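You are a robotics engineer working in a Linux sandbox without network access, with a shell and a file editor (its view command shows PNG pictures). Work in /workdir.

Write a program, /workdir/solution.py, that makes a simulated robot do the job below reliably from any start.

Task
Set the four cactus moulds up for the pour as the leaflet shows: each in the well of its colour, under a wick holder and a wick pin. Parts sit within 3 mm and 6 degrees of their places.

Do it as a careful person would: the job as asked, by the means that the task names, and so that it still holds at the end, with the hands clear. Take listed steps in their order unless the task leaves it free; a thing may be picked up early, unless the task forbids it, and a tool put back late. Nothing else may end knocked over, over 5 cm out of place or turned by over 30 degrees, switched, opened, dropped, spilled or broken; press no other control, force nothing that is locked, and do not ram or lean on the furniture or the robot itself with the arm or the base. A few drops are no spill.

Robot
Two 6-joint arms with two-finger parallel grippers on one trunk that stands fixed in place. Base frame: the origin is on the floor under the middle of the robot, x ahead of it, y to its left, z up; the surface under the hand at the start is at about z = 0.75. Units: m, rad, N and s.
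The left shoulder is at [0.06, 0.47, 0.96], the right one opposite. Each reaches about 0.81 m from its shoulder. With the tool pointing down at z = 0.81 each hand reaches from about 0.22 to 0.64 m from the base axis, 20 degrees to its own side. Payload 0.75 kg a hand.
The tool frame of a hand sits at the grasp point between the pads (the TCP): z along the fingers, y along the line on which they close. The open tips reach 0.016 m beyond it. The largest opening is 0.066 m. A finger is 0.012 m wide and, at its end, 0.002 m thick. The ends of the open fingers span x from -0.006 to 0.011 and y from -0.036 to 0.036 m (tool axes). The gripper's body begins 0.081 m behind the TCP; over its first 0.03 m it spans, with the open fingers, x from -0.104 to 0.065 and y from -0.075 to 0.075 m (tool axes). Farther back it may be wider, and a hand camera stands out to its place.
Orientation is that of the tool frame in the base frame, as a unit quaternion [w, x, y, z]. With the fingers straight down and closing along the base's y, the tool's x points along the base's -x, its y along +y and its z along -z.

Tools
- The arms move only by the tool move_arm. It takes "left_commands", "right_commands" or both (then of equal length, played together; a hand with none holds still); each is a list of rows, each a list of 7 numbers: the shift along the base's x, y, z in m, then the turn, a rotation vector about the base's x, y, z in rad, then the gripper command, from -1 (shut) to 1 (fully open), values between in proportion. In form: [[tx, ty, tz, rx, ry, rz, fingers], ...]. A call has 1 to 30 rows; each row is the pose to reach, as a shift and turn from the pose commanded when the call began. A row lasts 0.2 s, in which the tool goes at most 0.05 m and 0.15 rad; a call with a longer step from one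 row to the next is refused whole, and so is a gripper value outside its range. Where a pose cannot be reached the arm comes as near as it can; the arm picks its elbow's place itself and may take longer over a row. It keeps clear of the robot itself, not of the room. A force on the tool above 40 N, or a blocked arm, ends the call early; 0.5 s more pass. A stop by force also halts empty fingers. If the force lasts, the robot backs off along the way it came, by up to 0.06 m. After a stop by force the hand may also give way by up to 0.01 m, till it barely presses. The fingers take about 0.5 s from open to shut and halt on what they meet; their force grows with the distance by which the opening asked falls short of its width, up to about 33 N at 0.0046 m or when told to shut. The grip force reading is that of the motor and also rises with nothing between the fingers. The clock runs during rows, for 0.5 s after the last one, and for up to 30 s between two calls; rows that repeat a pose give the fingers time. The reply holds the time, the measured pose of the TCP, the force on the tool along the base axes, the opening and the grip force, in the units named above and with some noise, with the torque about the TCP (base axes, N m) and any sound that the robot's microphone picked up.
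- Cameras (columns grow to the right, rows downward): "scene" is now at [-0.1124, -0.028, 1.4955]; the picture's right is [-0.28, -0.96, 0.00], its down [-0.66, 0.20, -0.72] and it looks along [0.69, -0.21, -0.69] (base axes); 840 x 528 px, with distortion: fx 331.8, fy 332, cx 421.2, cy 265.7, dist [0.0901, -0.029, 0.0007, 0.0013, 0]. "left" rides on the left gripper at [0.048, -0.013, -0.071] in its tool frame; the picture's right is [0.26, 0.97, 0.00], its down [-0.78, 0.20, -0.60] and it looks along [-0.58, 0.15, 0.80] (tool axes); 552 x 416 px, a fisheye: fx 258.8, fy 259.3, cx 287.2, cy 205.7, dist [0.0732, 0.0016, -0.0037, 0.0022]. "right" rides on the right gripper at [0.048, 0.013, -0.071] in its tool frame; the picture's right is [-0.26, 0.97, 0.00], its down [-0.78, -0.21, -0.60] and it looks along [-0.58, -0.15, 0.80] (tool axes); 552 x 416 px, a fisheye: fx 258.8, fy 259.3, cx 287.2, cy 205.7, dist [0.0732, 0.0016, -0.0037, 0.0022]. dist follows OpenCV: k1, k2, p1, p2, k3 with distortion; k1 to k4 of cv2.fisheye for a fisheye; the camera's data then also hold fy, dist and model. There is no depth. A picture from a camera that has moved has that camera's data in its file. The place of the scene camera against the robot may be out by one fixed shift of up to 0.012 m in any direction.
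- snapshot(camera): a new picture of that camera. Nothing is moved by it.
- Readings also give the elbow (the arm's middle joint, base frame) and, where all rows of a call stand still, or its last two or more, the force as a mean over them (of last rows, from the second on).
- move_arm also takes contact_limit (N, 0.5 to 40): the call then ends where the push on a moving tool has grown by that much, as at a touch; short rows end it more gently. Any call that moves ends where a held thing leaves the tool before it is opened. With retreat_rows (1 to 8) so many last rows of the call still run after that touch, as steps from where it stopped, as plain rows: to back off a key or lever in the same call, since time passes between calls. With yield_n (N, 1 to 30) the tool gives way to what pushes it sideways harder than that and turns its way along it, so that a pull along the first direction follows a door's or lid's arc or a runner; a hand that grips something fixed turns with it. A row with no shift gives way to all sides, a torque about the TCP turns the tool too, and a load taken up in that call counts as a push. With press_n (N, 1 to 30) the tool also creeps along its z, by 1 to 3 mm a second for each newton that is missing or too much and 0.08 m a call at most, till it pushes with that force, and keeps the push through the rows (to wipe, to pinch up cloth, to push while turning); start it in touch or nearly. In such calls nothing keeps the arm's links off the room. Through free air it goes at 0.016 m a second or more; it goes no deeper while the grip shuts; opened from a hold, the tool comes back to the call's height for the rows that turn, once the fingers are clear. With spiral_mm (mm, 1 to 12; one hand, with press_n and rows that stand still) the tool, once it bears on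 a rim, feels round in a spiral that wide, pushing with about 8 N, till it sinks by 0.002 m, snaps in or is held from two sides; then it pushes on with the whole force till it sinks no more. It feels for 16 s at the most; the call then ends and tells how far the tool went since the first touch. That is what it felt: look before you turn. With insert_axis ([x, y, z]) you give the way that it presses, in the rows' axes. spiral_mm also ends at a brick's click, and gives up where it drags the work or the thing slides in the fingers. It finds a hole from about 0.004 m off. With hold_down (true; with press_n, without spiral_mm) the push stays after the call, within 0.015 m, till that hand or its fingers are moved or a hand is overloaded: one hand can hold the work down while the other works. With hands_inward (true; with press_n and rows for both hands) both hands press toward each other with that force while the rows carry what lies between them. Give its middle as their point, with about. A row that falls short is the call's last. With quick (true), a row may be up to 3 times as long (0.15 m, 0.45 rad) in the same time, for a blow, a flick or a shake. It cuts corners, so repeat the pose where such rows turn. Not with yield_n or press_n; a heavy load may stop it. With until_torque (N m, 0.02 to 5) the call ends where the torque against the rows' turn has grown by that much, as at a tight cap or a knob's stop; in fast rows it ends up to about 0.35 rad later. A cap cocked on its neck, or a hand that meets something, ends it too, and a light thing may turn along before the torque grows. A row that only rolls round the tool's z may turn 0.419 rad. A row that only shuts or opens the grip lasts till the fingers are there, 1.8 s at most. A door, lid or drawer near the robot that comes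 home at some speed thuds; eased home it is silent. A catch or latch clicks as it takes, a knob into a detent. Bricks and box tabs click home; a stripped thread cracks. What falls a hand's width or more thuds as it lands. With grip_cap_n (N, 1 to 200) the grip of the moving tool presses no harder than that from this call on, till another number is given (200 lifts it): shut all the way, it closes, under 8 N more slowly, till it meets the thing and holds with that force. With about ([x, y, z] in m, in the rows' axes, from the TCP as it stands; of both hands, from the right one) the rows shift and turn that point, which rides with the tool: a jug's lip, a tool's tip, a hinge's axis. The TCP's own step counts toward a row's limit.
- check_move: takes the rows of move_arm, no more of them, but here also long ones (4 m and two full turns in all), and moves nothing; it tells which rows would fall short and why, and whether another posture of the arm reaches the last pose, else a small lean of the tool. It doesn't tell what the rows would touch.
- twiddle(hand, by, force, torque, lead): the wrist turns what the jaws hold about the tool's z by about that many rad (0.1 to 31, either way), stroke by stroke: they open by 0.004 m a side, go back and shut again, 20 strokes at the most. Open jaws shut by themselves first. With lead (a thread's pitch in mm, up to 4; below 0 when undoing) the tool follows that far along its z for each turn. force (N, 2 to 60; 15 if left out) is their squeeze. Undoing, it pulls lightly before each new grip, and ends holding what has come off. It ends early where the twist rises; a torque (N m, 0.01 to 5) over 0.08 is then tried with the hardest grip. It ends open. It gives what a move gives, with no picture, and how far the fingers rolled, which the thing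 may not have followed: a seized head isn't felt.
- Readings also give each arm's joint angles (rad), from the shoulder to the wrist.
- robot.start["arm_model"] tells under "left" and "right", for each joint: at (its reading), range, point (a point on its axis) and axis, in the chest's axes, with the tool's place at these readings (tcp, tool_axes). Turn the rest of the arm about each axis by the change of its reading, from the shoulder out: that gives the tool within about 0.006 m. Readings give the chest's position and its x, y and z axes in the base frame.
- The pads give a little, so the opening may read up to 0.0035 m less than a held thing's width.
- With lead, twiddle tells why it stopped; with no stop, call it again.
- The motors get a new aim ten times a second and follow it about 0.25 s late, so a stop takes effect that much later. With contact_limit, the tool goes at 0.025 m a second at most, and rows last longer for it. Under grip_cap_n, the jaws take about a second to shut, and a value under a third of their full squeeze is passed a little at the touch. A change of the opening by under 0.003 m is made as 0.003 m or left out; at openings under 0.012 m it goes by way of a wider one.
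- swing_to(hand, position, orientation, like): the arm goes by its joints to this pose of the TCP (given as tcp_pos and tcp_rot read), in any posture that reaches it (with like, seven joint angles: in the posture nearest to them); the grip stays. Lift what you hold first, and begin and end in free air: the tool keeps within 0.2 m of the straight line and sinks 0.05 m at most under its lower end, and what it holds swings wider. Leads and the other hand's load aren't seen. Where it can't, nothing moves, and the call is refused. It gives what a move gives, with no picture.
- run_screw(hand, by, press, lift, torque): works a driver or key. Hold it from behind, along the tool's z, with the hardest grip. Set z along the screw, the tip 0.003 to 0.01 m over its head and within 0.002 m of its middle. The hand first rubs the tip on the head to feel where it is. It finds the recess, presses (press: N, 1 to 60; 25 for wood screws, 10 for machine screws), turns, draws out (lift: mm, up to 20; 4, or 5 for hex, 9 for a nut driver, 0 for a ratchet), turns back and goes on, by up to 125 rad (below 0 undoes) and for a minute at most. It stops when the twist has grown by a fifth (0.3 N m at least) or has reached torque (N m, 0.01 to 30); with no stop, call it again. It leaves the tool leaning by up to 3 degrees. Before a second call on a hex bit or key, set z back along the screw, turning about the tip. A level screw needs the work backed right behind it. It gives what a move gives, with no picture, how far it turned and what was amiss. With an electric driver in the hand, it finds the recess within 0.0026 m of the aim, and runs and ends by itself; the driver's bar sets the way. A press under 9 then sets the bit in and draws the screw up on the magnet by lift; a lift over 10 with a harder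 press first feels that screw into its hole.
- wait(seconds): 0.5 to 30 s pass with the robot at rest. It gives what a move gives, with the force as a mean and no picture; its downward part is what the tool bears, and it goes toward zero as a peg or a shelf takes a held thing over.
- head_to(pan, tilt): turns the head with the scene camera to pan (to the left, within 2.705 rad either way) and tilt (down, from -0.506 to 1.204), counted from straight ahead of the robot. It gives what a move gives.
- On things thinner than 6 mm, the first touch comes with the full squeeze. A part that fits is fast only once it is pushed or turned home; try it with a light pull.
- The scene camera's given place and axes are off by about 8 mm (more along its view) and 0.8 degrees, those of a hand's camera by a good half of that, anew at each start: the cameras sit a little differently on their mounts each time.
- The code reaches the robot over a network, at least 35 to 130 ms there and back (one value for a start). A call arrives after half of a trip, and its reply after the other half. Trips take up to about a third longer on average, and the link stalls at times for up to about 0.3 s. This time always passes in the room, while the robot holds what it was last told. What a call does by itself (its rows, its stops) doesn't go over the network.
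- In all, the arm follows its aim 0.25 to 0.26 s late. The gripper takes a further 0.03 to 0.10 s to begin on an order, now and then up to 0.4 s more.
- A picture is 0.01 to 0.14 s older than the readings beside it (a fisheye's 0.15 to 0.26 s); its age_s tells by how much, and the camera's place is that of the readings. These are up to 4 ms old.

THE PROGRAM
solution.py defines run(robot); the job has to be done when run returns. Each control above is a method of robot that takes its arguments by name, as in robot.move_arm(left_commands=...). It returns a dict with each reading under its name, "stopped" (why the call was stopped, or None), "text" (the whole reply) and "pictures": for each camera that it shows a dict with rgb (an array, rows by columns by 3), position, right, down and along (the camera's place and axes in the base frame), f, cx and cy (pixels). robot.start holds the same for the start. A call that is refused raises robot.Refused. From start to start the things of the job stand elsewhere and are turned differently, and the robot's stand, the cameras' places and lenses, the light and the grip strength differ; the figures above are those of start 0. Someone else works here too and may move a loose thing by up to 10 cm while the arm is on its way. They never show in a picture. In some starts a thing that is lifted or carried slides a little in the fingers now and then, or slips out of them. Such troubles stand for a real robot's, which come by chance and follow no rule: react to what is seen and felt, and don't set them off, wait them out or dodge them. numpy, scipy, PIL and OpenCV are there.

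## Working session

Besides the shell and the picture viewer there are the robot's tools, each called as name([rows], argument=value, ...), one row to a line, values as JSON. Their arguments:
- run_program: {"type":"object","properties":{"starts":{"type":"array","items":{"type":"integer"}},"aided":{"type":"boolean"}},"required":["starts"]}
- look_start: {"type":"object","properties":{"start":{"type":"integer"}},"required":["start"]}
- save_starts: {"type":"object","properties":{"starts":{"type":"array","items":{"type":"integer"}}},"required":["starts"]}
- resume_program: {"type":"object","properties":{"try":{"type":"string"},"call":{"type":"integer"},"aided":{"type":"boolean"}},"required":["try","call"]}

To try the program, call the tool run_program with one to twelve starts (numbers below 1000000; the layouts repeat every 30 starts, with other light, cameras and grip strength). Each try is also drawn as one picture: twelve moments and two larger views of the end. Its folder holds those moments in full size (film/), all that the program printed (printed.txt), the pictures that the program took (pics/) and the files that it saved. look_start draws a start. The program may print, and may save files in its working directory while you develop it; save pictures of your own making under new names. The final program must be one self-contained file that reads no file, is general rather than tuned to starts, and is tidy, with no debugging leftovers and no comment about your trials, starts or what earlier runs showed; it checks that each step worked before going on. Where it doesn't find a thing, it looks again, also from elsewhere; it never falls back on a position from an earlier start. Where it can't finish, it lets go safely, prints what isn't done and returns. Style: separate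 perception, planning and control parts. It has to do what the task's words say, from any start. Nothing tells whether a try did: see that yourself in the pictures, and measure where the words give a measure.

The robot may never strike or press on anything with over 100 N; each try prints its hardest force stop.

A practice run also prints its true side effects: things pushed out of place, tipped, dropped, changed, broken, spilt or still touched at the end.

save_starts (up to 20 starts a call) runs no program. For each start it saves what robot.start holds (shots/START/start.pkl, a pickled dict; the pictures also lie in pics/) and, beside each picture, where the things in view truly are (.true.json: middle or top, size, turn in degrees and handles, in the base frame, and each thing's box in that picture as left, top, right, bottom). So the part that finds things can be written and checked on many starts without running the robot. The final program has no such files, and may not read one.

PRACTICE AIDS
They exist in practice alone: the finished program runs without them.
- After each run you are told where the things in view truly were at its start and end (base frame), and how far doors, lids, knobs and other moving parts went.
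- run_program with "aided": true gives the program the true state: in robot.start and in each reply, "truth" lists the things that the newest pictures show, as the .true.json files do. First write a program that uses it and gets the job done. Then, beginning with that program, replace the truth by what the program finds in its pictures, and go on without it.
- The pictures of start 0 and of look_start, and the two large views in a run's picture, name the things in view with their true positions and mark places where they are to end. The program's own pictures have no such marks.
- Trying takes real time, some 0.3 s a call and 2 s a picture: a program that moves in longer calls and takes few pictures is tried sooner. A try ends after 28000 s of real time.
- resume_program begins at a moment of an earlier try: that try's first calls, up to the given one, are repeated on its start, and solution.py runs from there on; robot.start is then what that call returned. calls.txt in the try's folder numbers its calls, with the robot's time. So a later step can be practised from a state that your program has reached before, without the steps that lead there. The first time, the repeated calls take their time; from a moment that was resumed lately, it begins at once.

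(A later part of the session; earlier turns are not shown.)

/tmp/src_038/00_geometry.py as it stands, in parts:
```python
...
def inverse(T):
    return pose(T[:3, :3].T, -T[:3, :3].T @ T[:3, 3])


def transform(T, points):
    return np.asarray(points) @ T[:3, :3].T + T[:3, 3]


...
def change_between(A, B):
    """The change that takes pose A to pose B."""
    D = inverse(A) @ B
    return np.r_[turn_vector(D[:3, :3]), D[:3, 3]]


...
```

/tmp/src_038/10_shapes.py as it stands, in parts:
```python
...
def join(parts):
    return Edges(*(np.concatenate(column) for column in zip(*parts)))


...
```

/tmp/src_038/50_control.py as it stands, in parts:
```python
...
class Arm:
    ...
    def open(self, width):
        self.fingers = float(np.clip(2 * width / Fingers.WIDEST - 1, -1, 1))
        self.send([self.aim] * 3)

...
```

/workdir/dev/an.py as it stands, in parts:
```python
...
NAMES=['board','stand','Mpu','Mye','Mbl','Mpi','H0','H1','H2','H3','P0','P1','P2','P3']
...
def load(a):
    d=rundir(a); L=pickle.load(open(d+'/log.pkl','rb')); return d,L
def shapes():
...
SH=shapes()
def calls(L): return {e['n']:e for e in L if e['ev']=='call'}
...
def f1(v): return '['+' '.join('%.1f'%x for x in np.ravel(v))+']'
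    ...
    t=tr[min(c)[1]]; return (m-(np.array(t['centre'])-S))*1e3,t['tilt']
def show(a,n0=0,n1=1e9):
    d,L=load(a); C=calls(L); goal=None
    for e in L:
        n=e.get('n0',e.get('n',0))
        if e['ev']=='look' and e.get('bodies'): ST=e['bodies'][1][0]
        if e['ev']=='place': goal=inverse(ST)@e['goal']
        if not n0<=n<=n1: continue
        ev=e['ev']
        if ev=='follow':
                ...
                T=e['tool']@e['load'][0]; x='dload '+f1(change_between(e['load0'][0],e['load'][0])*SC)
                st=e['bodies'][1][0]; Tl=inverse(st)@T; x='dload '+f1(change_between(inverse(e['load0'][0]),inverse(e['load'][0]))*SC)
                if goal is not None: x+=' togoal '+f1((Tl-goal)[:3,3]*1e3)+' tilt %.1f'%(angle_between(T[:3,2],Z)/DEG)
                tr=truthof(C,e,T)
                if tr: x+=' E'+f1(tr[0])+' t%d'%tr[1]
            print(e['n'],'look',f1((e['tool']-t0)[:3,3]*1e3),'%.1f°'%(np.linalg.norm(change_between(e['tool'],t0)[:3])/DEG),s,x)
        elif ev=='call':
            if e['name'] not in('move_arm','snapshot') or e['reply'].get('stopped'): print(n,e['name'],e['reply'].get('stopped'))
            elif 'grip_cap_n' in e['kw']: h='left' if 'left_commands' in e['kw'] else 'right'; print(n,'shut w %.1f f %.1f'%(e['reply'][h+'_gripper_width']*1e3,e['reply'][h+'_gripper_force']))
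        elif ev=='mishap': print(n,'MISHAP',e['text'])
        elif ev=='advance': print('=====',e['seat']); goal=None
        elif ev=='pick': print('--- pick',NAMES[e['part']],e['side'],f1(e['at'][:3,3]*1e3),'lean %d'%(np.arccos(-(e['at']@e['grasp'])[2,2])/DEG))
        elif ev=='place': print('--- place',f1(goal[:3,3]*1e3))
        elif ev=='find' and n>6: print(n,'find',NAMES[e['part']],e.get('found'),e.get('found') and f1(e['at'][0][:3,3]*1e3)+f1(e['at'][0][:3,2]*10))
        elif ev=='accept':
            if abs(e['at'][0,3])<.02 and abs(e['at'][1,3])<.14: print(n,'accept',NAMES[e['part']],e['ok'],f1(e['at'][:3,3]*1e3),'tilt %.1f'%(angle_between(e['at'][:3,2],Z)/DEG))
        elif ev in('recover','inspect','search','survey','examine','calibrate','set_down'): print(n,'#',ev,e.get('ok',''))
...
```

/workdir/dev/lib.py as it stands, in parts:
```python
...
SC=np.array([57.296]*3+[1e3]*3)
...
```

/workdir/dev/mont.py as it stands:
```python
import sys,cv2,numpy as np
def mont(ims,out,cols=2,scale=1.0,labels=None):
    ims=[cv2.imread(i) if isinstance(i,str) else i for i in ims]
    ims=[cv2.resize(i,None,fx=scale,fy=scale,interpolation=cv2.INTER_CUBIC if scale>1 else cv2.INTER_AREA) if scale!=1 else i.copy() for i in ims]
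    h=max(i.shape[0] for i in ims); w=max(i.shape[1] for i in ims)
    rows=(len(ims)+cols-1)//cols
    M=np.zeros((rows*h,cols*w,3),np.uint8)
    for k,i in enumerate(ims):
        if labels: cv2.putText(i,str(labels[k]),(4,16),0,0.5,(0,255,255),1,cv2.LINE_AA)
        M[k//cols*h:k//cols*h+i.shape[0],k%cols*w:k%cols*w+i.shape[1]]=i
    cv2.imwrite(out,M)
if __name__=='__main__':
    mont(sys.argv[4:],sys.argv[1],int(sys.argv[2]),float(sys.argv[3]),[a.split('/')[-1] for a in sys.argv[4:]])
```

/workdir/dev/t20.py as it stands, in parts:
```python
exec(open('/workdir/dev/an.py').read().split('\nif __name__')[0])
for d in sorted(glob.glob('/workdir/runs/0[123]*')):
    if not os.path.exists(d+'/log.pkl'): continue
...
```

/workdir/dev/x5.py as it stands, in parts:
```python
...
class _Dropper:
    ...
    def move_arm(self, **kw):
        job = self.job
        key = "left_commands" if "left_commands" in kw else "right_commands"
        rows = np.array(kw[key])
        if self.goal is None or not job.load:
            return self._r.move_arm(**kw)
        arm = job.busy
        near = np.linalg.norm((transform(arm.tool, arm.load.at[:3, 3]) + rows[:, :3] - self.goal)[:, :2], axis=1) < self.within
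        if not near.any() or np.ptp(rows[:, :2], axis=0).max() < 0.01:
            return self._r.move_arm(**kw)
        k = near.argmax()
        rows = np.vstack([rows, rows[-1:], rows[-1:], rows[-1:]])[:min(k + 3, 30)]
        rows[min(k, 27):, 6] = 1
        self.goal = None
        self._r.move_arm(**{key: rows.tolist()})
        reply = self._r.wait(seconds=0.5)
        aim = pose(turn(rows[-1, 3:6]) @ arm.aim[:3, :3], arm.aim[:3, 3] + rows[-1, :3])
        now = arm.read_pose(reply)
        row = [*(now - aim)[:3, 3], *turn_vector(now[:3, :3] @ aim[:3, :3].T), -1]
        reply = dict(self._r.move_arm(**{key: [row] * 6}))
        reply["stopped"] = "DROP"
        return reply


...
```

View /workdir/v/c1.png

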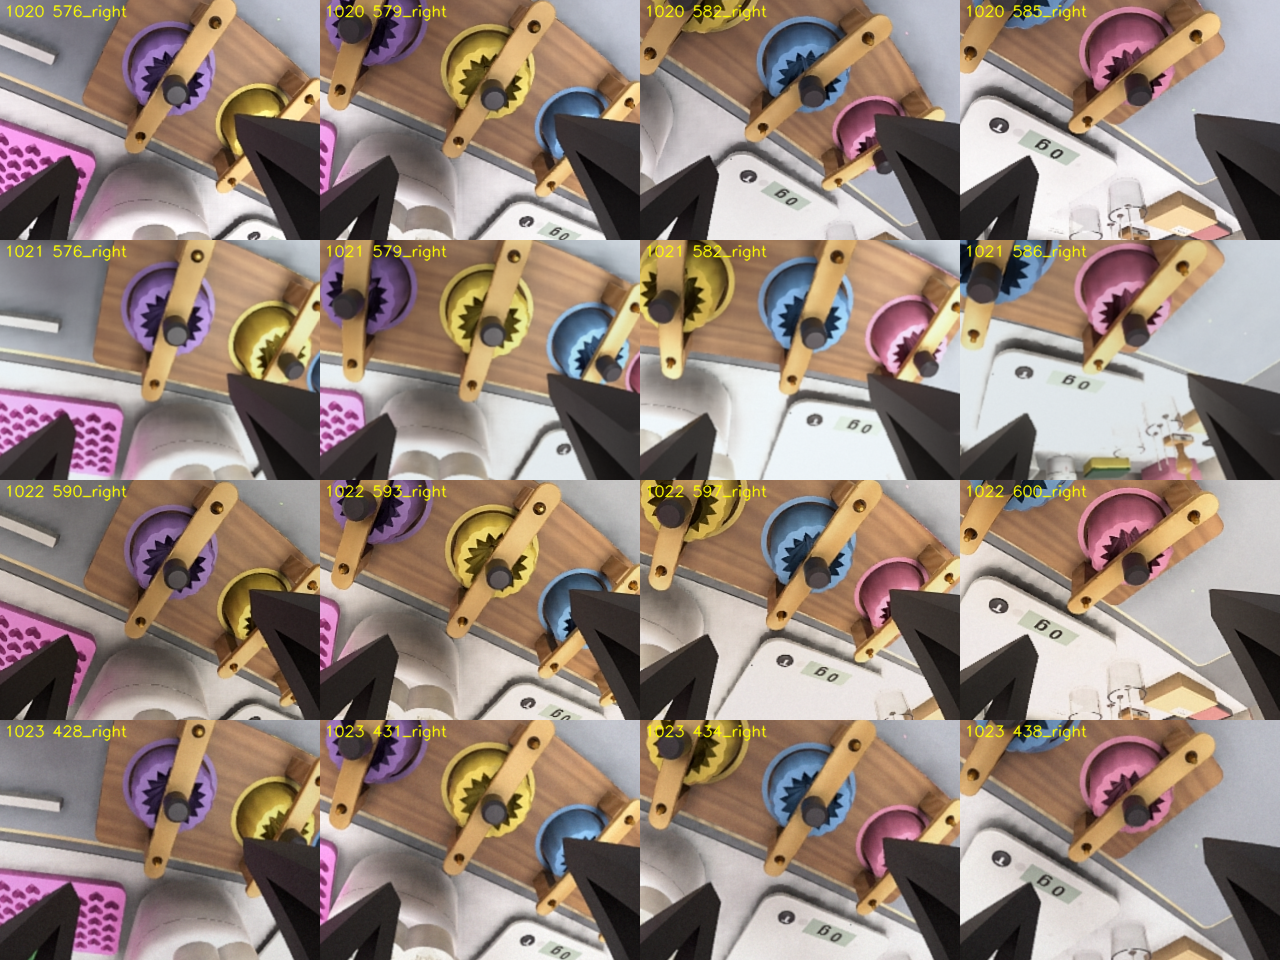

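View /workdir/v/c2.png

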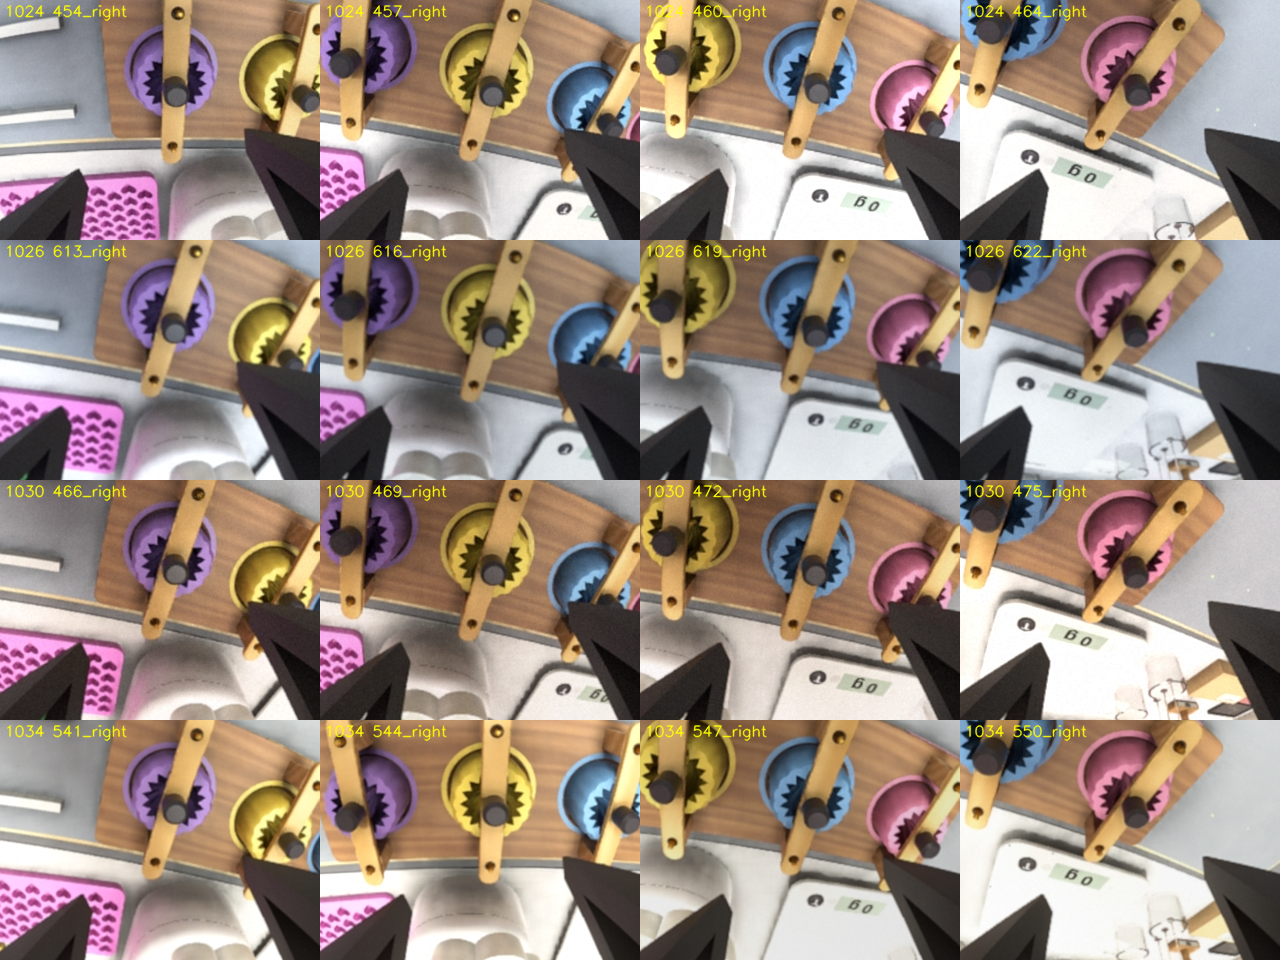

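View /workdir/v/c3.png

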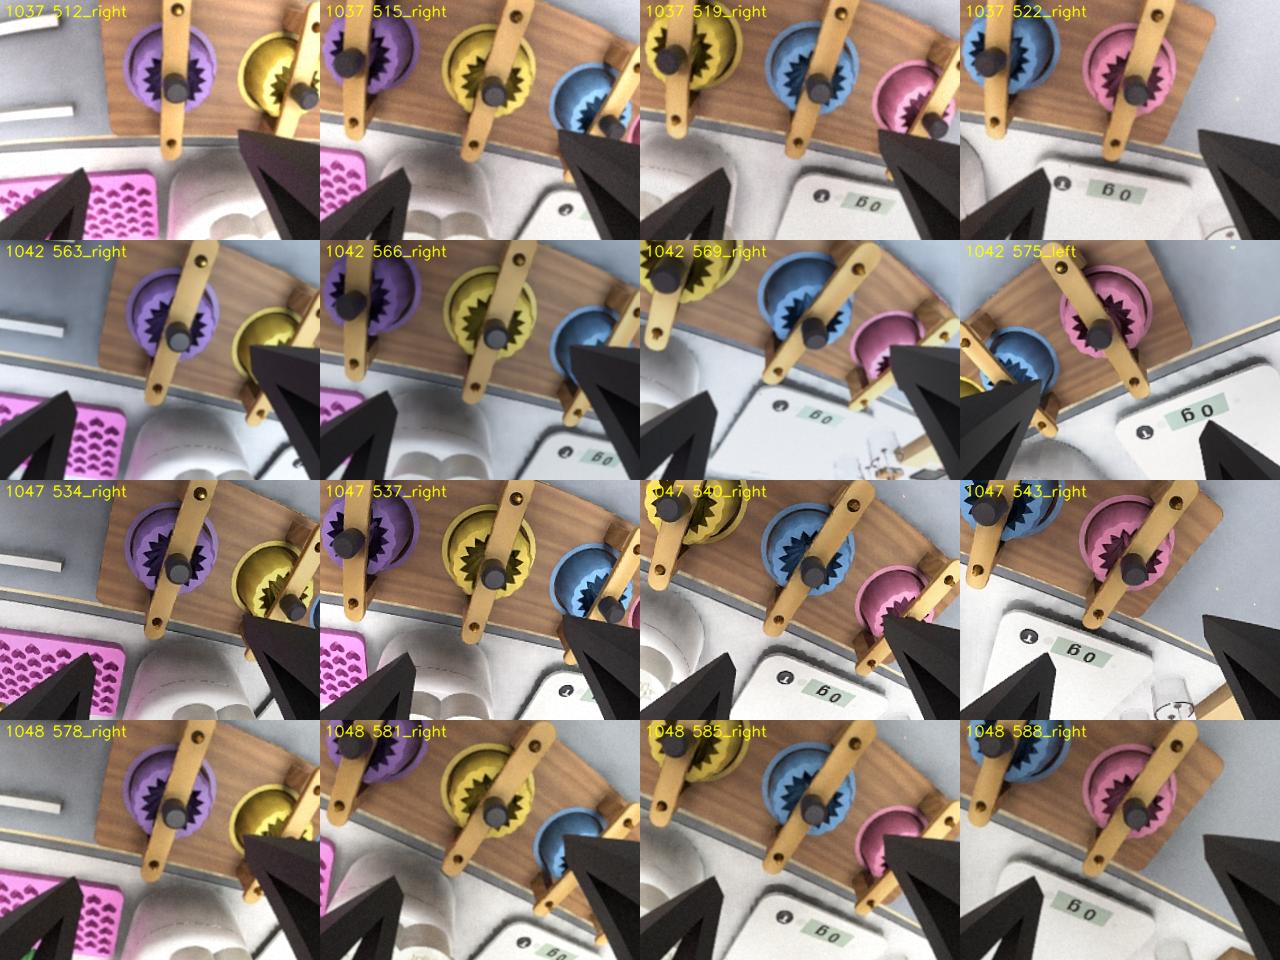

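```bash
cd /workdir; head -5 runs/039_start1048/calls.txt | cut -c1-250; for s in 1020 1026 1048; do echo == $s; grep -n -i -B4 -A2 "left the tool\| wait" runs/039_start$s/calls.txt | cut -c1-200; done; cat dev/drops.py
```

```text
1 2.0 s swing_to
2 4.1 s swing_to
3 5.2 s head_to
4 5.2 s snapshot
5 22.2 s move_arm
== 1020
19-19 45.4 s snapshot
20-20 48.7 s move_arm
21-21 48.7 s snapshot
22-22 51.4 s move_arm
23:23 53.4 s wait
24-24 58.0 s move_arm
25-25 58.8 s swing_to
== 1026
396-396 619.5 s move_arm
397-397 619.5 s snapshot
398-398 621.1 s move_arm
399-399 624.1 s move_arm
400:400 626.2 s wait
401-401 630.0 s move_arm
402-402 630.7 s swing_to
== 1048
381-381 588.7 s move_arm
382-382 588.7 s snapshot
383-383 590.9 s move_arm
384-384 593.1 s move_arm
385:385 595.1 s wait
386-386 598.6 s move_arm
387-387 599.4 s swing_to
--
448-448 740.4 s snapshot
449-449 741.9 s move_arm
450-450 747.7 s move_arm
451-451 749.2 s move_arm
452:452 751.2 s wait
453-453 755.1 s move_arm
454-454 755.9 s swing_to
# lists events round lost parts, with the truth of whatever is out of its usual places
exec(open('/workdir/dev/an.py').read().split('\nif __name__')[0])
def odd(C,n,S):
    while n>0 and not C[n]['reply'].get('truth'): n-=1
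    out=[]
    for t in C[n]['reply'].get('truth',[]):
        k={'cactus mould':'M','wick holder':'H','wick pin':'P'}.get(' '.join(t['name'].split()[-2:]))
        if not k or t['name']=='cactus mould': continue
        c=(np.array(t['centre'])-S)*1e3
        home=[(0,y,z) for y in(-120,-40,40,120) for z in(28,51,40)]+[(0,-210-40*i,14.5) for i in range(4)]+[(-130,-170-50*i,33) for i in range(4)]+[(x,y,20) for x in(0,-100) for y in(217,305)]
        if np.linalg.norm(home-c,axis=1).min()>3.5 or t['tilt']>3: out.append(k+f1(c)+'t%d y%d'%(t['tilt'],t['yaw']))
    return ' '.join(out)
def standS(C): return np.array([*[t for c in C.values() for t in c['reply'].get('truth',[]) if t['name']=='mould stand'][0]['centre'][:2],.759])
if __name__=='__main__':
    d,L=load(sys.argv[1]); C=calls(L); S=standS(C); n0,n1=(list(map(int,sys.argv[2:]))+[0,1e9][len(sys.argv)-2:])[:2]; last=None
    for e in L:
        n=e.get('n',0)
        if e['ev'] in('look','survey') and e.get('bodies') and e['bodies'][1][0] is not None: ST=e['bodies'][1][0]
        if not max(n0,7)<=n<=n1: continue
        if e['ev']=='mishap': print(n,'MISHAP',e['text'][-300:])
        elif e['ev']=='find':
            s=''
            if e['found']:
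                T=inverse(ST)@e['at'][0]; s=f1(transform(T,[0,0,SH[e['part']].HEIGHT/2])*1e3)+'t%d z%d x%d'%(angle_between(T[:3,2],Z)/DEG,heading(T[:3,2])/DEG,heading(T[:3,0])/DEG)
            o=odd(C,n,S); print(n,'  find',NAMES[e['part']],s or '-','| '+o if o!=last else ''); last=o
        elif e['ev']=='hints': print(n,'  hints',NAMES[e['part']],C[n]['kw'].get('camera'),*[f1(transform(inverse(ST),p)*1e3).replace('.0','') for p in np.round(e.get('points',[]),3)])
        elif e['ev']=='pick': print(e['n0'],'pick',NAMES[e['part']],e['side'],'tilt %d'%(angle_between(e['at'][:3,2],Z)/DEG),'lean %d'%(np.arccos(-(e['at']@e['grasp'])[2,2])/DEG))
        elif e['ev']=='place': print(e['n0'],'place',f1((inverse(ST)@e['goal'])[:3,3]*1e3),'tilt %d'%(angle_between(e['goal'][:3,2],Z)/DEG))
        elif e['ev'] in('calibrate','set_down','inspect'): print(e['n0'],'#',e['ev'])
```

```bash
cd /workdir; cat > dev/around.py <<'EOF'
# pictures of an unlogged run near given calls: around.py RUN cols scale n...
import sys,glob,cv2
sys.path.insert(0,'/workdir/dev')
from mont import mont
def near(run,ns):
    d=glob.glob(f'/workdir/runs/{run}*')[0]
    snaps=[int(l.split()[0]) for l in open(d+'/calls.txt') if l.split()[-1]=='snapshot']
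    F=sorted((f for f in glob.glob(d+'/pics/*.png') if '/000_' not in f),key=lambda f:int(f.split('/')[-1].split('_')[0]))
    out=[]
    for n in ns:
        k=max(i for i,s in enumerate(snaps) if s<=n); out.append((F[k-len(snaps)],f'{run[-4:]} {snaps[k]}'))
    return out
if __name__=='__main__':
    items=[]
    for spec in sys.argv[3:]:
        run,ns=spec.split(':'); items+=near(run,list(map(int,ns.split(','))))
    mont([i[0] for i in items],'/workdir/v/a.png',int(sys.argv[1]),float(sys.argv[2]),[i[1] for i in items])
EOF
python3 dev/around.py 4 0.7 039_start1020:21,28,32,36 039_start1026:397,405,409,413 039_start1048:382,390,394,398 039_start1048:448,458,462,466
export OMP_NUM_THREADS=1; cat > /tmp/slips.py <<'EOF'
src=open('/workdir/dev/an.py').read()
exec(src[:src.index('def show(')])
for d in sorted(glob.glob('/workdir/runs/0[123]*')):
    if not os.path.exists(d+'/log.pkl'): continue
    try: L=pickle.load(open(d+'/log.pkl','rb'))
    except Exception: continue
    pick=None
    for e in L:
        if e['ev']=='pick': pick=e
        if e['ev']=='call' and 'left the tool' in str(e['reply'].get('stopped')): print(d.split('/')[-1],e['n'],pick and NAMES[pick['part']],e['reply']['stopped'][:40],len(e['kw'].get('left_commands') or e['kw'].get('right_commands')))
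EOF
python3 /tmp/slips.py
```

```text
Traceback (most recent call last):
  File "/tmp/slips.py", line 9, in <module>
    if e['ev']=='pick': pick=e
       ~^^^^^^
TypeError: string indices must be integers, not 'str'
```

View /workdir/v/a.png

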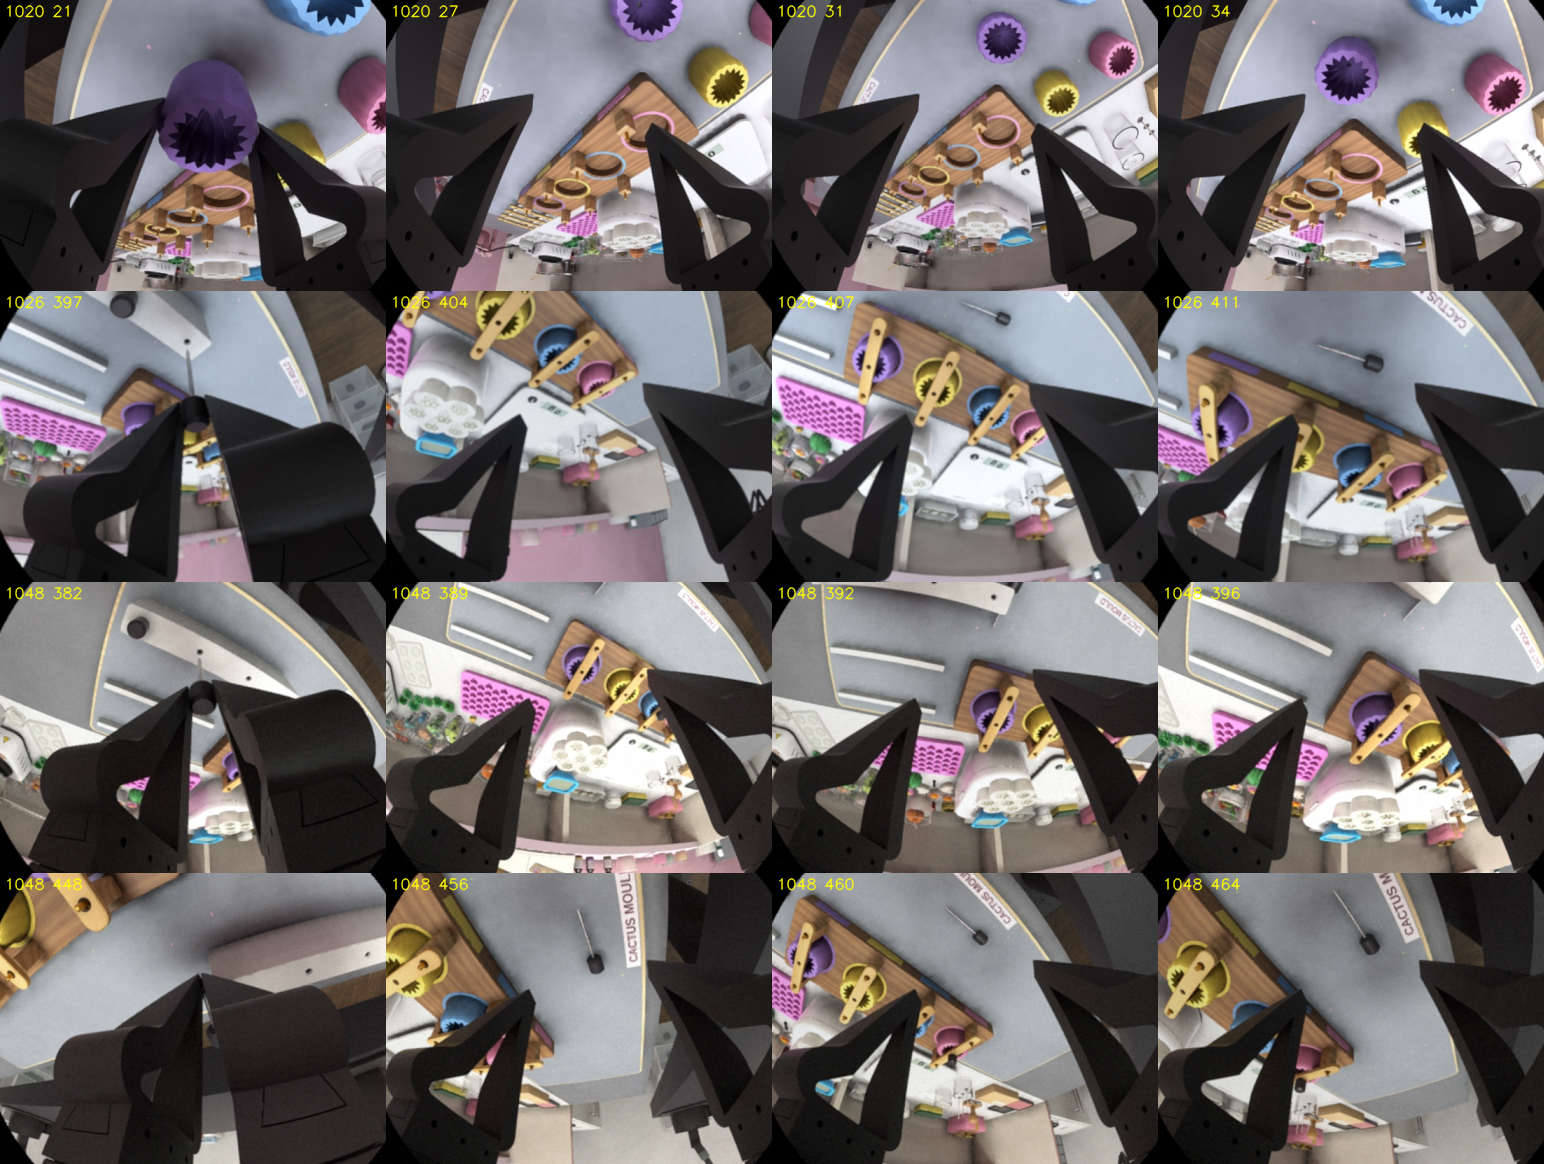

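```bash
cd /workdir; export OMP_NUM_THREADS=1; cat > dev/slips.py <<'EOF'
src=open('/workdir/dev/an.py').read()
exec(src[:src.index('def show(')])
import collections
cnt=collections.Counter(); slides=[]
for d in sorted(glob.glob('/workdir/runs/0[1234]*')):
    if not os.path.exists(d+'/log.pkl'): continue
    try: L=pickle.load(open(d+'/log.pkl','rb'))
    except Exception: continue
    if not isinstance(L,list) or not isinstance(L[0],dict): continue
    pick=None; name=d.split('/')[-1]
    for e in L:
        if e['ev']=='pick' and 'part' in e: pick=e; cnt[NAMES[e['part']][0],name[:3]>='038']+=1
        if e['ev']=='call' and 'left the tool' in str(e['reply'].get('stopped')): print(name,e['n'],pick and NAMES[pick['part']],e['reply']['stopped'][:40],len(e['kw'].get('left_commands') or e['kw'].get('right_commands')))
        if e['ev']=='look' and e.get('load') and e.get('load0') and e.get('held') is not None and e['load'][0] is not None:
            ch=change_between(inverse(e['load0'][0]),inverse(e['load'][0]))*SC
            dd=(e['load'][0]-e['load0'][0])[:3,3]*1e3
            a=transform(e['load'][0],SH[e['held']].middle)-transform(e['load0'][0],SH[e['held']].middle)
            if np.linalg.norm(a)>2e-3: slides.append((name,e['n'],NAMES[e['held']],f1(a*1e3),f1(ch[:3])))
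print(cnt)
for s in slides: print(*s)
EOF
python3 dev/slips.py | cut -c1-150
```

```text
012_start3 29 Mpu stopped in row 11 (right hand): the held 12
017_start1 559 P3 stopped in row 8 (right hand): the held  14
024_start58 233 Mpi stopped in row 2 (left hand): the held t 19
026_start279 133 Mbl stopped in row 17 (left hand): the held  18
030_start337 437 Mpi stopped in row 7 (left hand): the held t 7
032_start510 360 P1 stopped in row 10 (right hand): the held 19
033_start567 442 P3 stopped in row 11 (right hand): the held 18
034_start601 132 Mbl stopped in row 10 (left hand): the held  13
034_start614 475 P1 stopped in row 9 (right hand): the held  15
034_start627 397 P1 stopped in row 9 (right hand): the held  18
034_start627 428 P1 stopped in row 5 (right hand): the held  5
037_start774 489 P2 stopped in row 6 (right hand): the held  6
038_start812 407 P0 stopped in row 10 (right hand): the held 17
Counter({('M', False): 761, ('P', False): 392, ('H', False): 372, ('M', True): 37, ('H', True): 30, ('P', True): 26})
011_start3 32 Mpu [-2.6 -0.4 2.0] [0.9 2.2 0.3]
011_start3 36 Mpu [-2.4 -0.2 2.7] [-0.5 1.1 -3.9]
012_start17 43 Mpu [1.8 0.0 -2.9] [-0.3 11.0 -0.2]
014_start17 66 Mye [0.5 0.0 2.5] [0.2 1.2 0.0]
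015_start28 161 H1 [1.8 0.3 -1.7] [-0.6 -6.5 -1.4]
015_start28 170 H1 [0.9 0.0 -4.4] [-0.3 -4.9 0.1]
015_start28 176 H1 [0.4 0.0 -3.6] [-0.3 -3.5 0.0]
015_start28 182 H1 [-1.4 -0.0 -4.8] [-0.0 -3.8 0.1]
015_start28 200 H1 [-3.4 0.0 -8.4] [-0.1 2.7 -0.0]
015_start28 206 H1 [-1.6 0.0 -7.3] [-0.2 1.7 0.0]
015_start28 230 H1 [-1.0 0.1 -3.7] [-0.2 3.3 -0.1]
016_start28 86 Mbl [1.3 0.3 -1.5] [-0.2 -0.6 -0.1]
016_start28 100 Mbl [0.6 -0.1 -1.9] [-0.2 11.3 0.2]
016_start28 138 Mbl [0.7 -0.1 -2.1] [0.5 9.7 0.1]
017_start0 123 Mbl [1.4 -0.1 -1.6] [0.1 -0.9 0.1]
017_start0 386 P0 [1.6 0.1 -1.7] [-0.0 -21.0 -0.0]
017_start0 388 P0 [-1.7 -0.0 1.7] [-0.1 21.1 0.0]
017_start1 208 Mpi [1.2 -0.0 -2.0] [0.1 3.1 0.3]
017_start1 218 Mpi [0.6 0.0 2.4] [-0.0 -0.5 -0.1]
017_start1 539 P1 [-1.1 0.1 1.9] [0.1 -0.1 -0.0]
017_start3 165 Mpi [1.3 -0.3 -1.5] [-0.1 -1.1 0.1]
017_start3 266 H3 [0.3 -0.0 2.2] [-0.4 -0.0 0.0]
017_start4 25 Mpu [1.3 0.3 -1.7] [-0.1 -0.8 -0.0]
017_start4 170 Mpi [2.1 0.3 -1.7] [-0.1 -0.8 -0.2]
017_start6 240 Mpi [1.2 0.1 2.0] [0.7 -5.2 -0.2]
018_start36 25 Mpu [1.6 0.1 -1.6] [-0.2 -0.7 -0.3]
018_start36 324 H1 [-1.6 0.1 -1.8] [0.2 -0.6 0.5]
018_start37 138 Mbl [1.4 -0.1 -1.7] [0.1 -0.8 0.2]
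018_start37 160 Mbl [1.4 -0.2 -1.5] [-0.0 -0.7 0.1]
018_start37 194 Mpi [0.4 -0.2 5.0] [-0.8 -0.9 -0.0]
018_start47 61 Mye [1.7 0.1 -1.6] [-0.2 -0.7 -0.3]
018_start47 74 Mye [4.4 -0.1 15.0] [-0.3 -0.3 -0.1]
020_start112 45 Mpu [1.2 0.4 -1.6] [0.3 -1.0 -0.0]
020_start112 131 Mbl [1.6 -0.1 -1.7] [0.1 -0.7 0.0]
021_start35 322 P0 [0.1 -0.0 2.8] [0.0 2.2 -0.0]
021_start37 93 Mbl [1.7 -0.1 -1.7] [-0.0 -0.8 0.2]
021_start37 449 P3 [-0.1 -0.4 2.6] [0.1 0.5 -0.0]
021_start47 73 Mye [1.3 0.1 -1.5] [-0.1 -0.8 -0.3]
021_start47 123 Mbl [1.4 0.1 -1.4] [-0.3 -0.7 -0.2]
023_start134 85 Mpu [1.4 0.2 -1.5] [0.1 -0.4 0.1]
023_start134 159 Mye [1.8 0.2 -1.2] [-0.2 -0.9 -0.2]
023_start134 247 Mbl [1.3 -0.3 -1.6] [-0.2 -0.8 0.2]
023_start142 120 Mbl [1.7 -0.0 5.3] [0.1 -2.3 0.1]
023_start142 156 Mpi [1.3 -0.2 -2.0] [-0.2 9.1 0.3]
024_start38 133 Mye [1.5 -0.0 -1.6] [-0.4 10.5 -0.2]
024_start41 591 P0 [-2.9 0.0 4.2] [-0.0 -28.7 -0.0]
024_start41 593 P0 [2.0 -0.0 -3.8] [-0.0 -3.5 -0.0]
025_start33 243 Mpi [0.4 -0.1 11.6] [-0.1 -4.0 1.0]
025_start33 416 P3 [1.5 0.3 -1.8] [-0.1 -6.1 -0.8]
025_start33 485 P3 [-1.0 -0.1 1.9] [-0.0 3.4 -0.1]
025_start38 119 Mye [2.0 0.2 -1.5] [-0.1 -1.0 -0.5]
025_start38 267 H0 [-2.3 0.1 -1.1] [-1.5 0.9 0.7]
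025_start44 122 Mbl [1.4 -0.3 -1.4] [-0.2 -0.9 0.2]
025_start44 599 P1 [0.3 -0.1 2.0] [-0.0 1.2 0.1]
025_start55 450 P2 [5.6 0.1 7.3] [0.0 -8.7 0.1]
025_start55 453 P2 [4.3 0.0 -5.7] [-0.0 -35.2 -0.0]
025_start55 535 P2 [1.9 0.0 3.8] [0.0 -3.2 0.1]
026_start202 105 Mbl [1.5 -0.2 -1.4] [0.2 -0.9 0.3]
026_start213 150 Mbl [1.5 0.2 -1.4] [0.1 -1.0 -0.6]
026_start246 91 Mye [1.9 0.2 -1.4] [-0.0 -0.8 -0.2]
026_start257 95 Mye [0.9 -0.1 -2.5] [-0.1 11.1 0.0]
026_start257 135 Mbl [1.6 0.2 -1.6] [-0.2 -0.5 -0.1]
026_start268 26 Mpu [1.5 0.1 -1.6] [0.0 -1.3 -0.2]
026_start268 57 Mye [1.3 0.2 -1.8] [-0.0 -1.0 -0.1]
026_start268 63 Mye [1.0 -0.0 4.0] [-0.0 -0.0 -0.1]
026_start268 85 Mbl [1.4 0.1 -2.0] [-0.2 -0.7 -0.0]
026_start279 254 H1 [1.3 0.1 2.9] [0.3 -1.1 -0.2]
027_start303 883 Mpi [0.3 -0.2 3.2] [-1.2 -0.5 -0.0]
027_start304 261 Mpu [2.2 0.4 4.0] [-0.8 11.6 -0.7]
027_start304 265 Mpu [-2.7 -0.1 -1.4] [1.8 -2.5 0.9]
027_start304 1032 Mbl [-1.9 -0.1 -5.1] [1.2 -13.6 0.9]
027_start304 1199 Mbl [-2.1 -0.0 -1.7] [-0.1 0.3 0.1]
027_start304 1302 Mpi [1.3 -0.0 5.0] [-0.0 2.3 -0.1]
027_start310 1039 Mye [-0.2 -0.1 2.9] [-0.4 -0.1 -0.1]
028_start334 26 Mpu [0.9 -0.0 3.9] [-0.2 -0.7 -0.0]
028_start334 603 Mbl [-2.3 0.0 -2.8] [-1.0 -1.0 -0.0]
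028_start334 605 Mbl [2.0 -0.0 3.5] [-1.4 1.9 -1.3]
028_start334 670 Mpi [0.9 -0.0 4.2] [-0.4 -0.4 0.2]
028_start336 184 Mye [0.7 0.0 6.3] [0.2 -1.5 0.2]
028_start336 291 Mbl [0.9 0.0 -1.9] [0.0 7.0 -0.3]
028_start336 333 Mbl [-2.3 -0.3 2.0] [0.4 1.6 0.5]
028_start336 444 Mpi [0.8 -0.0 -2.3] [0.3 9.2 0.6]
030_start331 80 Mpu [0.4 -0.0 3.6] [0.0 -1.8 -0.1]
030_start331 295 Mye [0.1 -0.1 2.9] [-0.2 -0.5 0.2]
030_start331 388 Mbl [2.8 0.1 3.8] [-0.1 -20.1 0.2]
030_start334 222 Mpu [-1.6 -0.3 1.5] [0.2 1.3 0.4]
030_start334 376 Mbl [-5.0 -0.3 8.2] [-0.5 22.6 -0.4]
030_start337 265 Mye [0.0 -0.6 2.5] [-0.4 -1.6 -0.9]
031_start312 232 Mpu [-1.6 -0.2 1.7] [0.1 1.3 0.7]
031_start312 391 Mye [-15.6 -0.0 -0.2] [-0.3 13.9 0.1]
031_start312 611 Mbl [2.5 -0.2 -0.4] [0.9 -4.5 0.7]
031_start312 655 Mpi [0.5 -0.0 7.0] [-0.3 -1.8 -0.1]
032_start502 432 P0 [-1.1 -0.0 2.6] [-0.1 -0.1 0.0]
032_start503 24 Mpu [0.4 -0.1 2.8] [-0.0 1.7 0.0]
032_start507 379 P3 [-1.3 0.1 2.4] [-0.2 -1.2 0.0]
032_start510 522 P3 [-0.4 0.0 3.1] [0.0 -0.4 -0.0]
033_start544 37 Mpu [1.4 -0.0 4.5] [-0.1 -3.5 -0.1]
033_start550 649 P2 [-0.8 0.0 1.9] [-0.0 -0.8 -0.0]
033_start565 213 Mpi [1.0 0.0 3.7] [0.1 2.1 -0.1]
033_start567 182 Mbl [0.3 0.1 3.1] [0.1 -1.9 -0.0]
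034_start601 241 H0 [-2.1 0.1 -1.0] [1.1 1.2 0.4]
034_start602 80 Mye [2.1 -0.0 5.0] [-0.1 -0.1 -0.0]
034_start606 141 Mbl [0.4 0.1 3.8] [0.3 -0.7 0.3]
034_start617 158 Mpi [1.0 0.0 6.6] [0.1 2.4 -0.2]
034_start617 183 Mpi [0.6 0.1 6.8] [0.7 -1.0 -0.1]
034_start622 151 Mbl [0.9 -0.0 3.6] [-0.1 -1.5 -0.1]
034_start622 220 H0 [0.3 -0.0 2.3] [-0.5 0.0 0.1]
034_start627 92 Mye [0.5 0.0 2.8] [-0.1 -1.7 -0.0]
034_start627 374 P2 [-0.1 0.0 2.6] [-0.0 -0.0 0.0]
034_start627 461 P1 [0.6 -0.0 3.6] [-0.0 6.0 0.0]
034_start627 465 P1 [1.2 -0.1 -2.4] [-0.2 -7.8 0.2]
035_start664 277 P0 [-0.9 -0.0 2.1] [-0.1 -0.4 0.0]
035_start664 311 P2 [-1.1 -0.0 2.3] [0.1 -1.1 -0.0]
035_start687 312 P3 [-0.9 0.0 2.0] [0.0 -0.2 -0.0]
036_start742 80 Mye [0.4 0.0 3.4] [0.2 -1.7 -0.1]
036_start746 21 Mpu [0.3 -0.0 2.3] [0.1 -1.4 -0.0]
036_start746 448 P3 [-0.8 -0.0 1.9] [-0.1 -0.4 0.0]
037_start774 534 P1 [1.4 1.3 4.8] [-0.0 -1.9 0.0]
037_start774 575 P1 [-0.1 -0.0 2.0] [-0.1 5.2 0.0]
038_start836 50 Mpu [0.4 0.0 2.7] [0.0 -1.7 -0.0]
038_start836 463 P0 [-1.0 -0.0 2.2] [0.0 -0.1 0.0]
```

```bash
cd /workdir; cat runs/039_start1021/pics/576_right.json | head -c 600; echo; cat > dev/path.py <<'EOF'
# the hand's path of an unlogged run, from the pictures' camera places: path.py RUN Sx Sy [n0 n1]
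import sys,glob,json,numpy as np
d=glob.glob(f'/workdir/runs/{sys.argv[1]}*')[0]; S=np.array([float(sys.argv[2]),float(sys.argv[3]),.759]); n0,n1=(list(map(int,sys.argv[4:]))+[0,1e9][len(sys.argv)-4:])[:2]
snaps=[int(l.split()[0]) for l in open(d+'/calls.txt') if l.split()[-1]=='snapshot']
F=sorted((f for f in glob.glob(d+'/pics/*.json') if '/000_' not in f),key=lambda f:int(f.split('/')[-1].split('_')[0]))
last=None; out=[]
for n,f in zip(snaps,F[-len(snaps):]):
    if not n0<=n<=n1: continue
    c=json.load(open(f)); side=f.split('_')[-1][0]
    if side=='s': out.append(f'{n}:scene'); last=None; continue
    sg=1 if side=='l' else -1
    M=np.array([[.26*sg,.97,0],[-.78,.2*sg,-.6],[-.58,.15*sg,.8]]).T; R=np.array([c['right'],c['down'],c['along']]).T@np.linalg.inv(M)
    p=(np.array(c['position'])-R@np.array([.048,-.013*sg,-.071])+R@np.array([0,0,.012])-S)*1e3
    if last is None or np.linalg.norm(p[:2]-last[:2])>20: out.append('%d:%s(%d,%d,%d)l%d'%(n,side,*p,np.degrees(np.arccos(min(1,-R[2,2])))))
    last=p
print(' '.join(out))
EOF
python3 dev/path.py 039_start1021 .465 -.07; echo; python3 dev/path.py 039_start1034 .515 -.12; echo; python3 dev/path.py 039_start1020 .415 -.07 0 260; echo;  python3 dev/path.py 039_start1048 .415 -.17 370 540
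```

```text
{"position": [0.4254, -0.2249, 0.9556], "right": [-0.2826, 0.9583, 0.041], "down": [0.718, 0.1829, 0.6716], "along": [0.6362, 0.2193, -0.7398], "f": 258.8, "cx": 287.2, "cy": 205.7, "fy": 259.3, "dist": [0.0732, 0.0016, -0.0037, 0.0022], "model": "fisheye", "age_s": 0.226}
4:scene 6:r(-82,-182,147)l7 10:l(-71,187,148)l8 13:l(-97,217,68)l7 23:l(-103,73,44)l7 54:r(1,-124,66)l5 71:l(4,216,70)l7 87:l(-104,73,45)l7 114:r(1,-44,64)l5 131:l(-96,304,69)l7 141:l(-106,107,46)l7 167:r(3,35,66)l14 191:l(5,301,69)l7 203:l(3,119,66)l6 218:l(3,305,44)l4 240:l(3,119,66)l15 257:r(3,-214,58)l5 270:r(-108,38,21)l7 295:l(2,120,87)l16 329:r(3,-254,56)l14 340:r(3,33,80)l13 369:r(1,-294,55)l5 380:r(2,-46,81)l5 394:r(1,-333,57)l5 404:r(1,-125,80)l5 418:r(-127,-168,101)l27 428:r(3,116,129)l26 454:r(-127,-220,99)l14 464:r(2,36,129)l15 478:r(-127,-271,98)l6 488:r(0,-45,125)l5 502:r(-127,-321,97)l6 511:r(1,-123,125)l6 528:r(14,-56,118)l5 531:r(7,17,117)l13 534:r(3,86,113)l29

4:scene 6:r(-99,-180,148)l8 10:l(-90,190,148)l8 13:l(-100,213,69)l9 23:l(-137,100,45)l9 54:r(0,-125,63)l7 71:l(3,214,70)l16 83:l(-140,99,46)l16 118:r(2,-45,65)l7 135:l(-96,299,69)l9 145:l(-140,132,43)l8 171:r(3,33,63)l14 188:l(4,299,73)l23 200:l(5,113,70)l23 232:l(6,299,47)l14 255:l(2,116,67)l22 273:r(-7,-217,58)l25 284:r(-6,111,81)l24 299:r(3,-257,58)l14 314:r(2,33,80)l13 334:r(1,-293,58)l6 345:r(3,-44,79)l5 359:r(3,-332,58)l7 369:r(2,-125,80)l5 383:r(-126,-170,103)l27 393:r(6,115,128)l27 407:r(-131,-219,98)l15 417:r(3,34,128)l15 431:r(-128,-269,99)l7 441:r(1,-43,128)l7 461:r(-128,-318,99)l7 471:r(1,-125,125)l7 494:r(12,-53,117)l6 497:r(7,24,118)l14 500:r(4,97,119)l23

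4:scene 6:r(-74,-187,147)l7 10:l(-70,183,149)l8 13:l(-97,216,65)l6 27:l(-95,142,97)l8 31:l(-97,177,144)l7 34:l(-85,216,90)l6 56:l(-100,70,43)l7 83:r(0,-127,64)l5 88:scene 90:r(-82,-186,143)l8 92:r(-115,-128,143)l8 95:r(2,-127,64)l5 118:l(1,213,67)l5 130:l(-102,72,42)l7 152:r(-101,37,140)l6 156:r(-92,55,82)l6 176:r(4,-45,63)l6 193:l(-97,300,68)l14 205:l(3,35,72)l17 227:l(4,304,68)l6 239:l(5,116,67)l8

370:r(1,38,92)l7 375:r(-128,-272,97)l5 389:r(-60,-153,211)l7 392:r(-82,-178,131)l7 396:r(-53,-179,96)l6 406:r(-119,-248,75)l2 411:r(-115,-206,70)l33 416:scene 419:r(-37,-120,124)l7 428:r(-139,-145,75)l2 434:r(-162,-151,75)l9 441:r(-103,-157,46)l12 456:r(-139,0,66)l14 486:r(3,-38,134)l55 503:r(-130,-321,97)l6 514:r(2,-119,124)l6 531:r(8,-48,117)l7 534:r(9,30,117)l7 537:r(9,110,115)l7
```

```bash
cd /workdir; sed -n 56,112p runs/039_start1020/calls.txt | awk '{printf "%s:%s(%s) ",$1,substr($4,1,4),$2}'; python3 dev/around.py 3 0.9 039_start1020:81,83,85,86,95,97 039_start1021:203,209,213
```

```text
56:snap(106.1) 57:move(108.3) 58:snap(108.3) 59:move(110.5) 60:snap(110.5) 61:move(112.1) 62:move(115.6) 63:snap(115.7) 64:move(117.2) 65:move(123.8) 66:move(124.6) 67:swin(125.5) 68:move(132.1) 69:move(132.8) 70:move(134.0) 71:snap(134.0) 72:move(135.7) 73:snap(135.8) 74:move(138.2) 75:snap(138.3) 76:move(140.9) 77:snap(141.0) 78:move(144.4) 79:snap(144.4) 80:move(146.5) 81:move(150.0) 82:move(151.6) 83:snap(151.6) 84:move(155.8) 85:swin(156.6) 86:move(161.8) 87:swin(162.6) 88:snap(162.7) 89:move(167.3) 90:snap(167.3) 91:move(170.1) 92:snap(170.2) 93:move(173.3) 94:move(174.9) 95:snap(174.9) 96:move(177.2) 97:snap(177.2) 98:move(178.9) 99:snap(178.9) 100:move(181.4) 101:snap(181.4) 102:move(183.6) 103:snap(183.7) 104:move(185.4) 105:snap(185.4) 106:move(187.3) 107:snap(187.3) 108:move(189.2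) 109:snap(189.3) 110:move(190.7) 111:move(194.1) 112:snap(194.1) 
```

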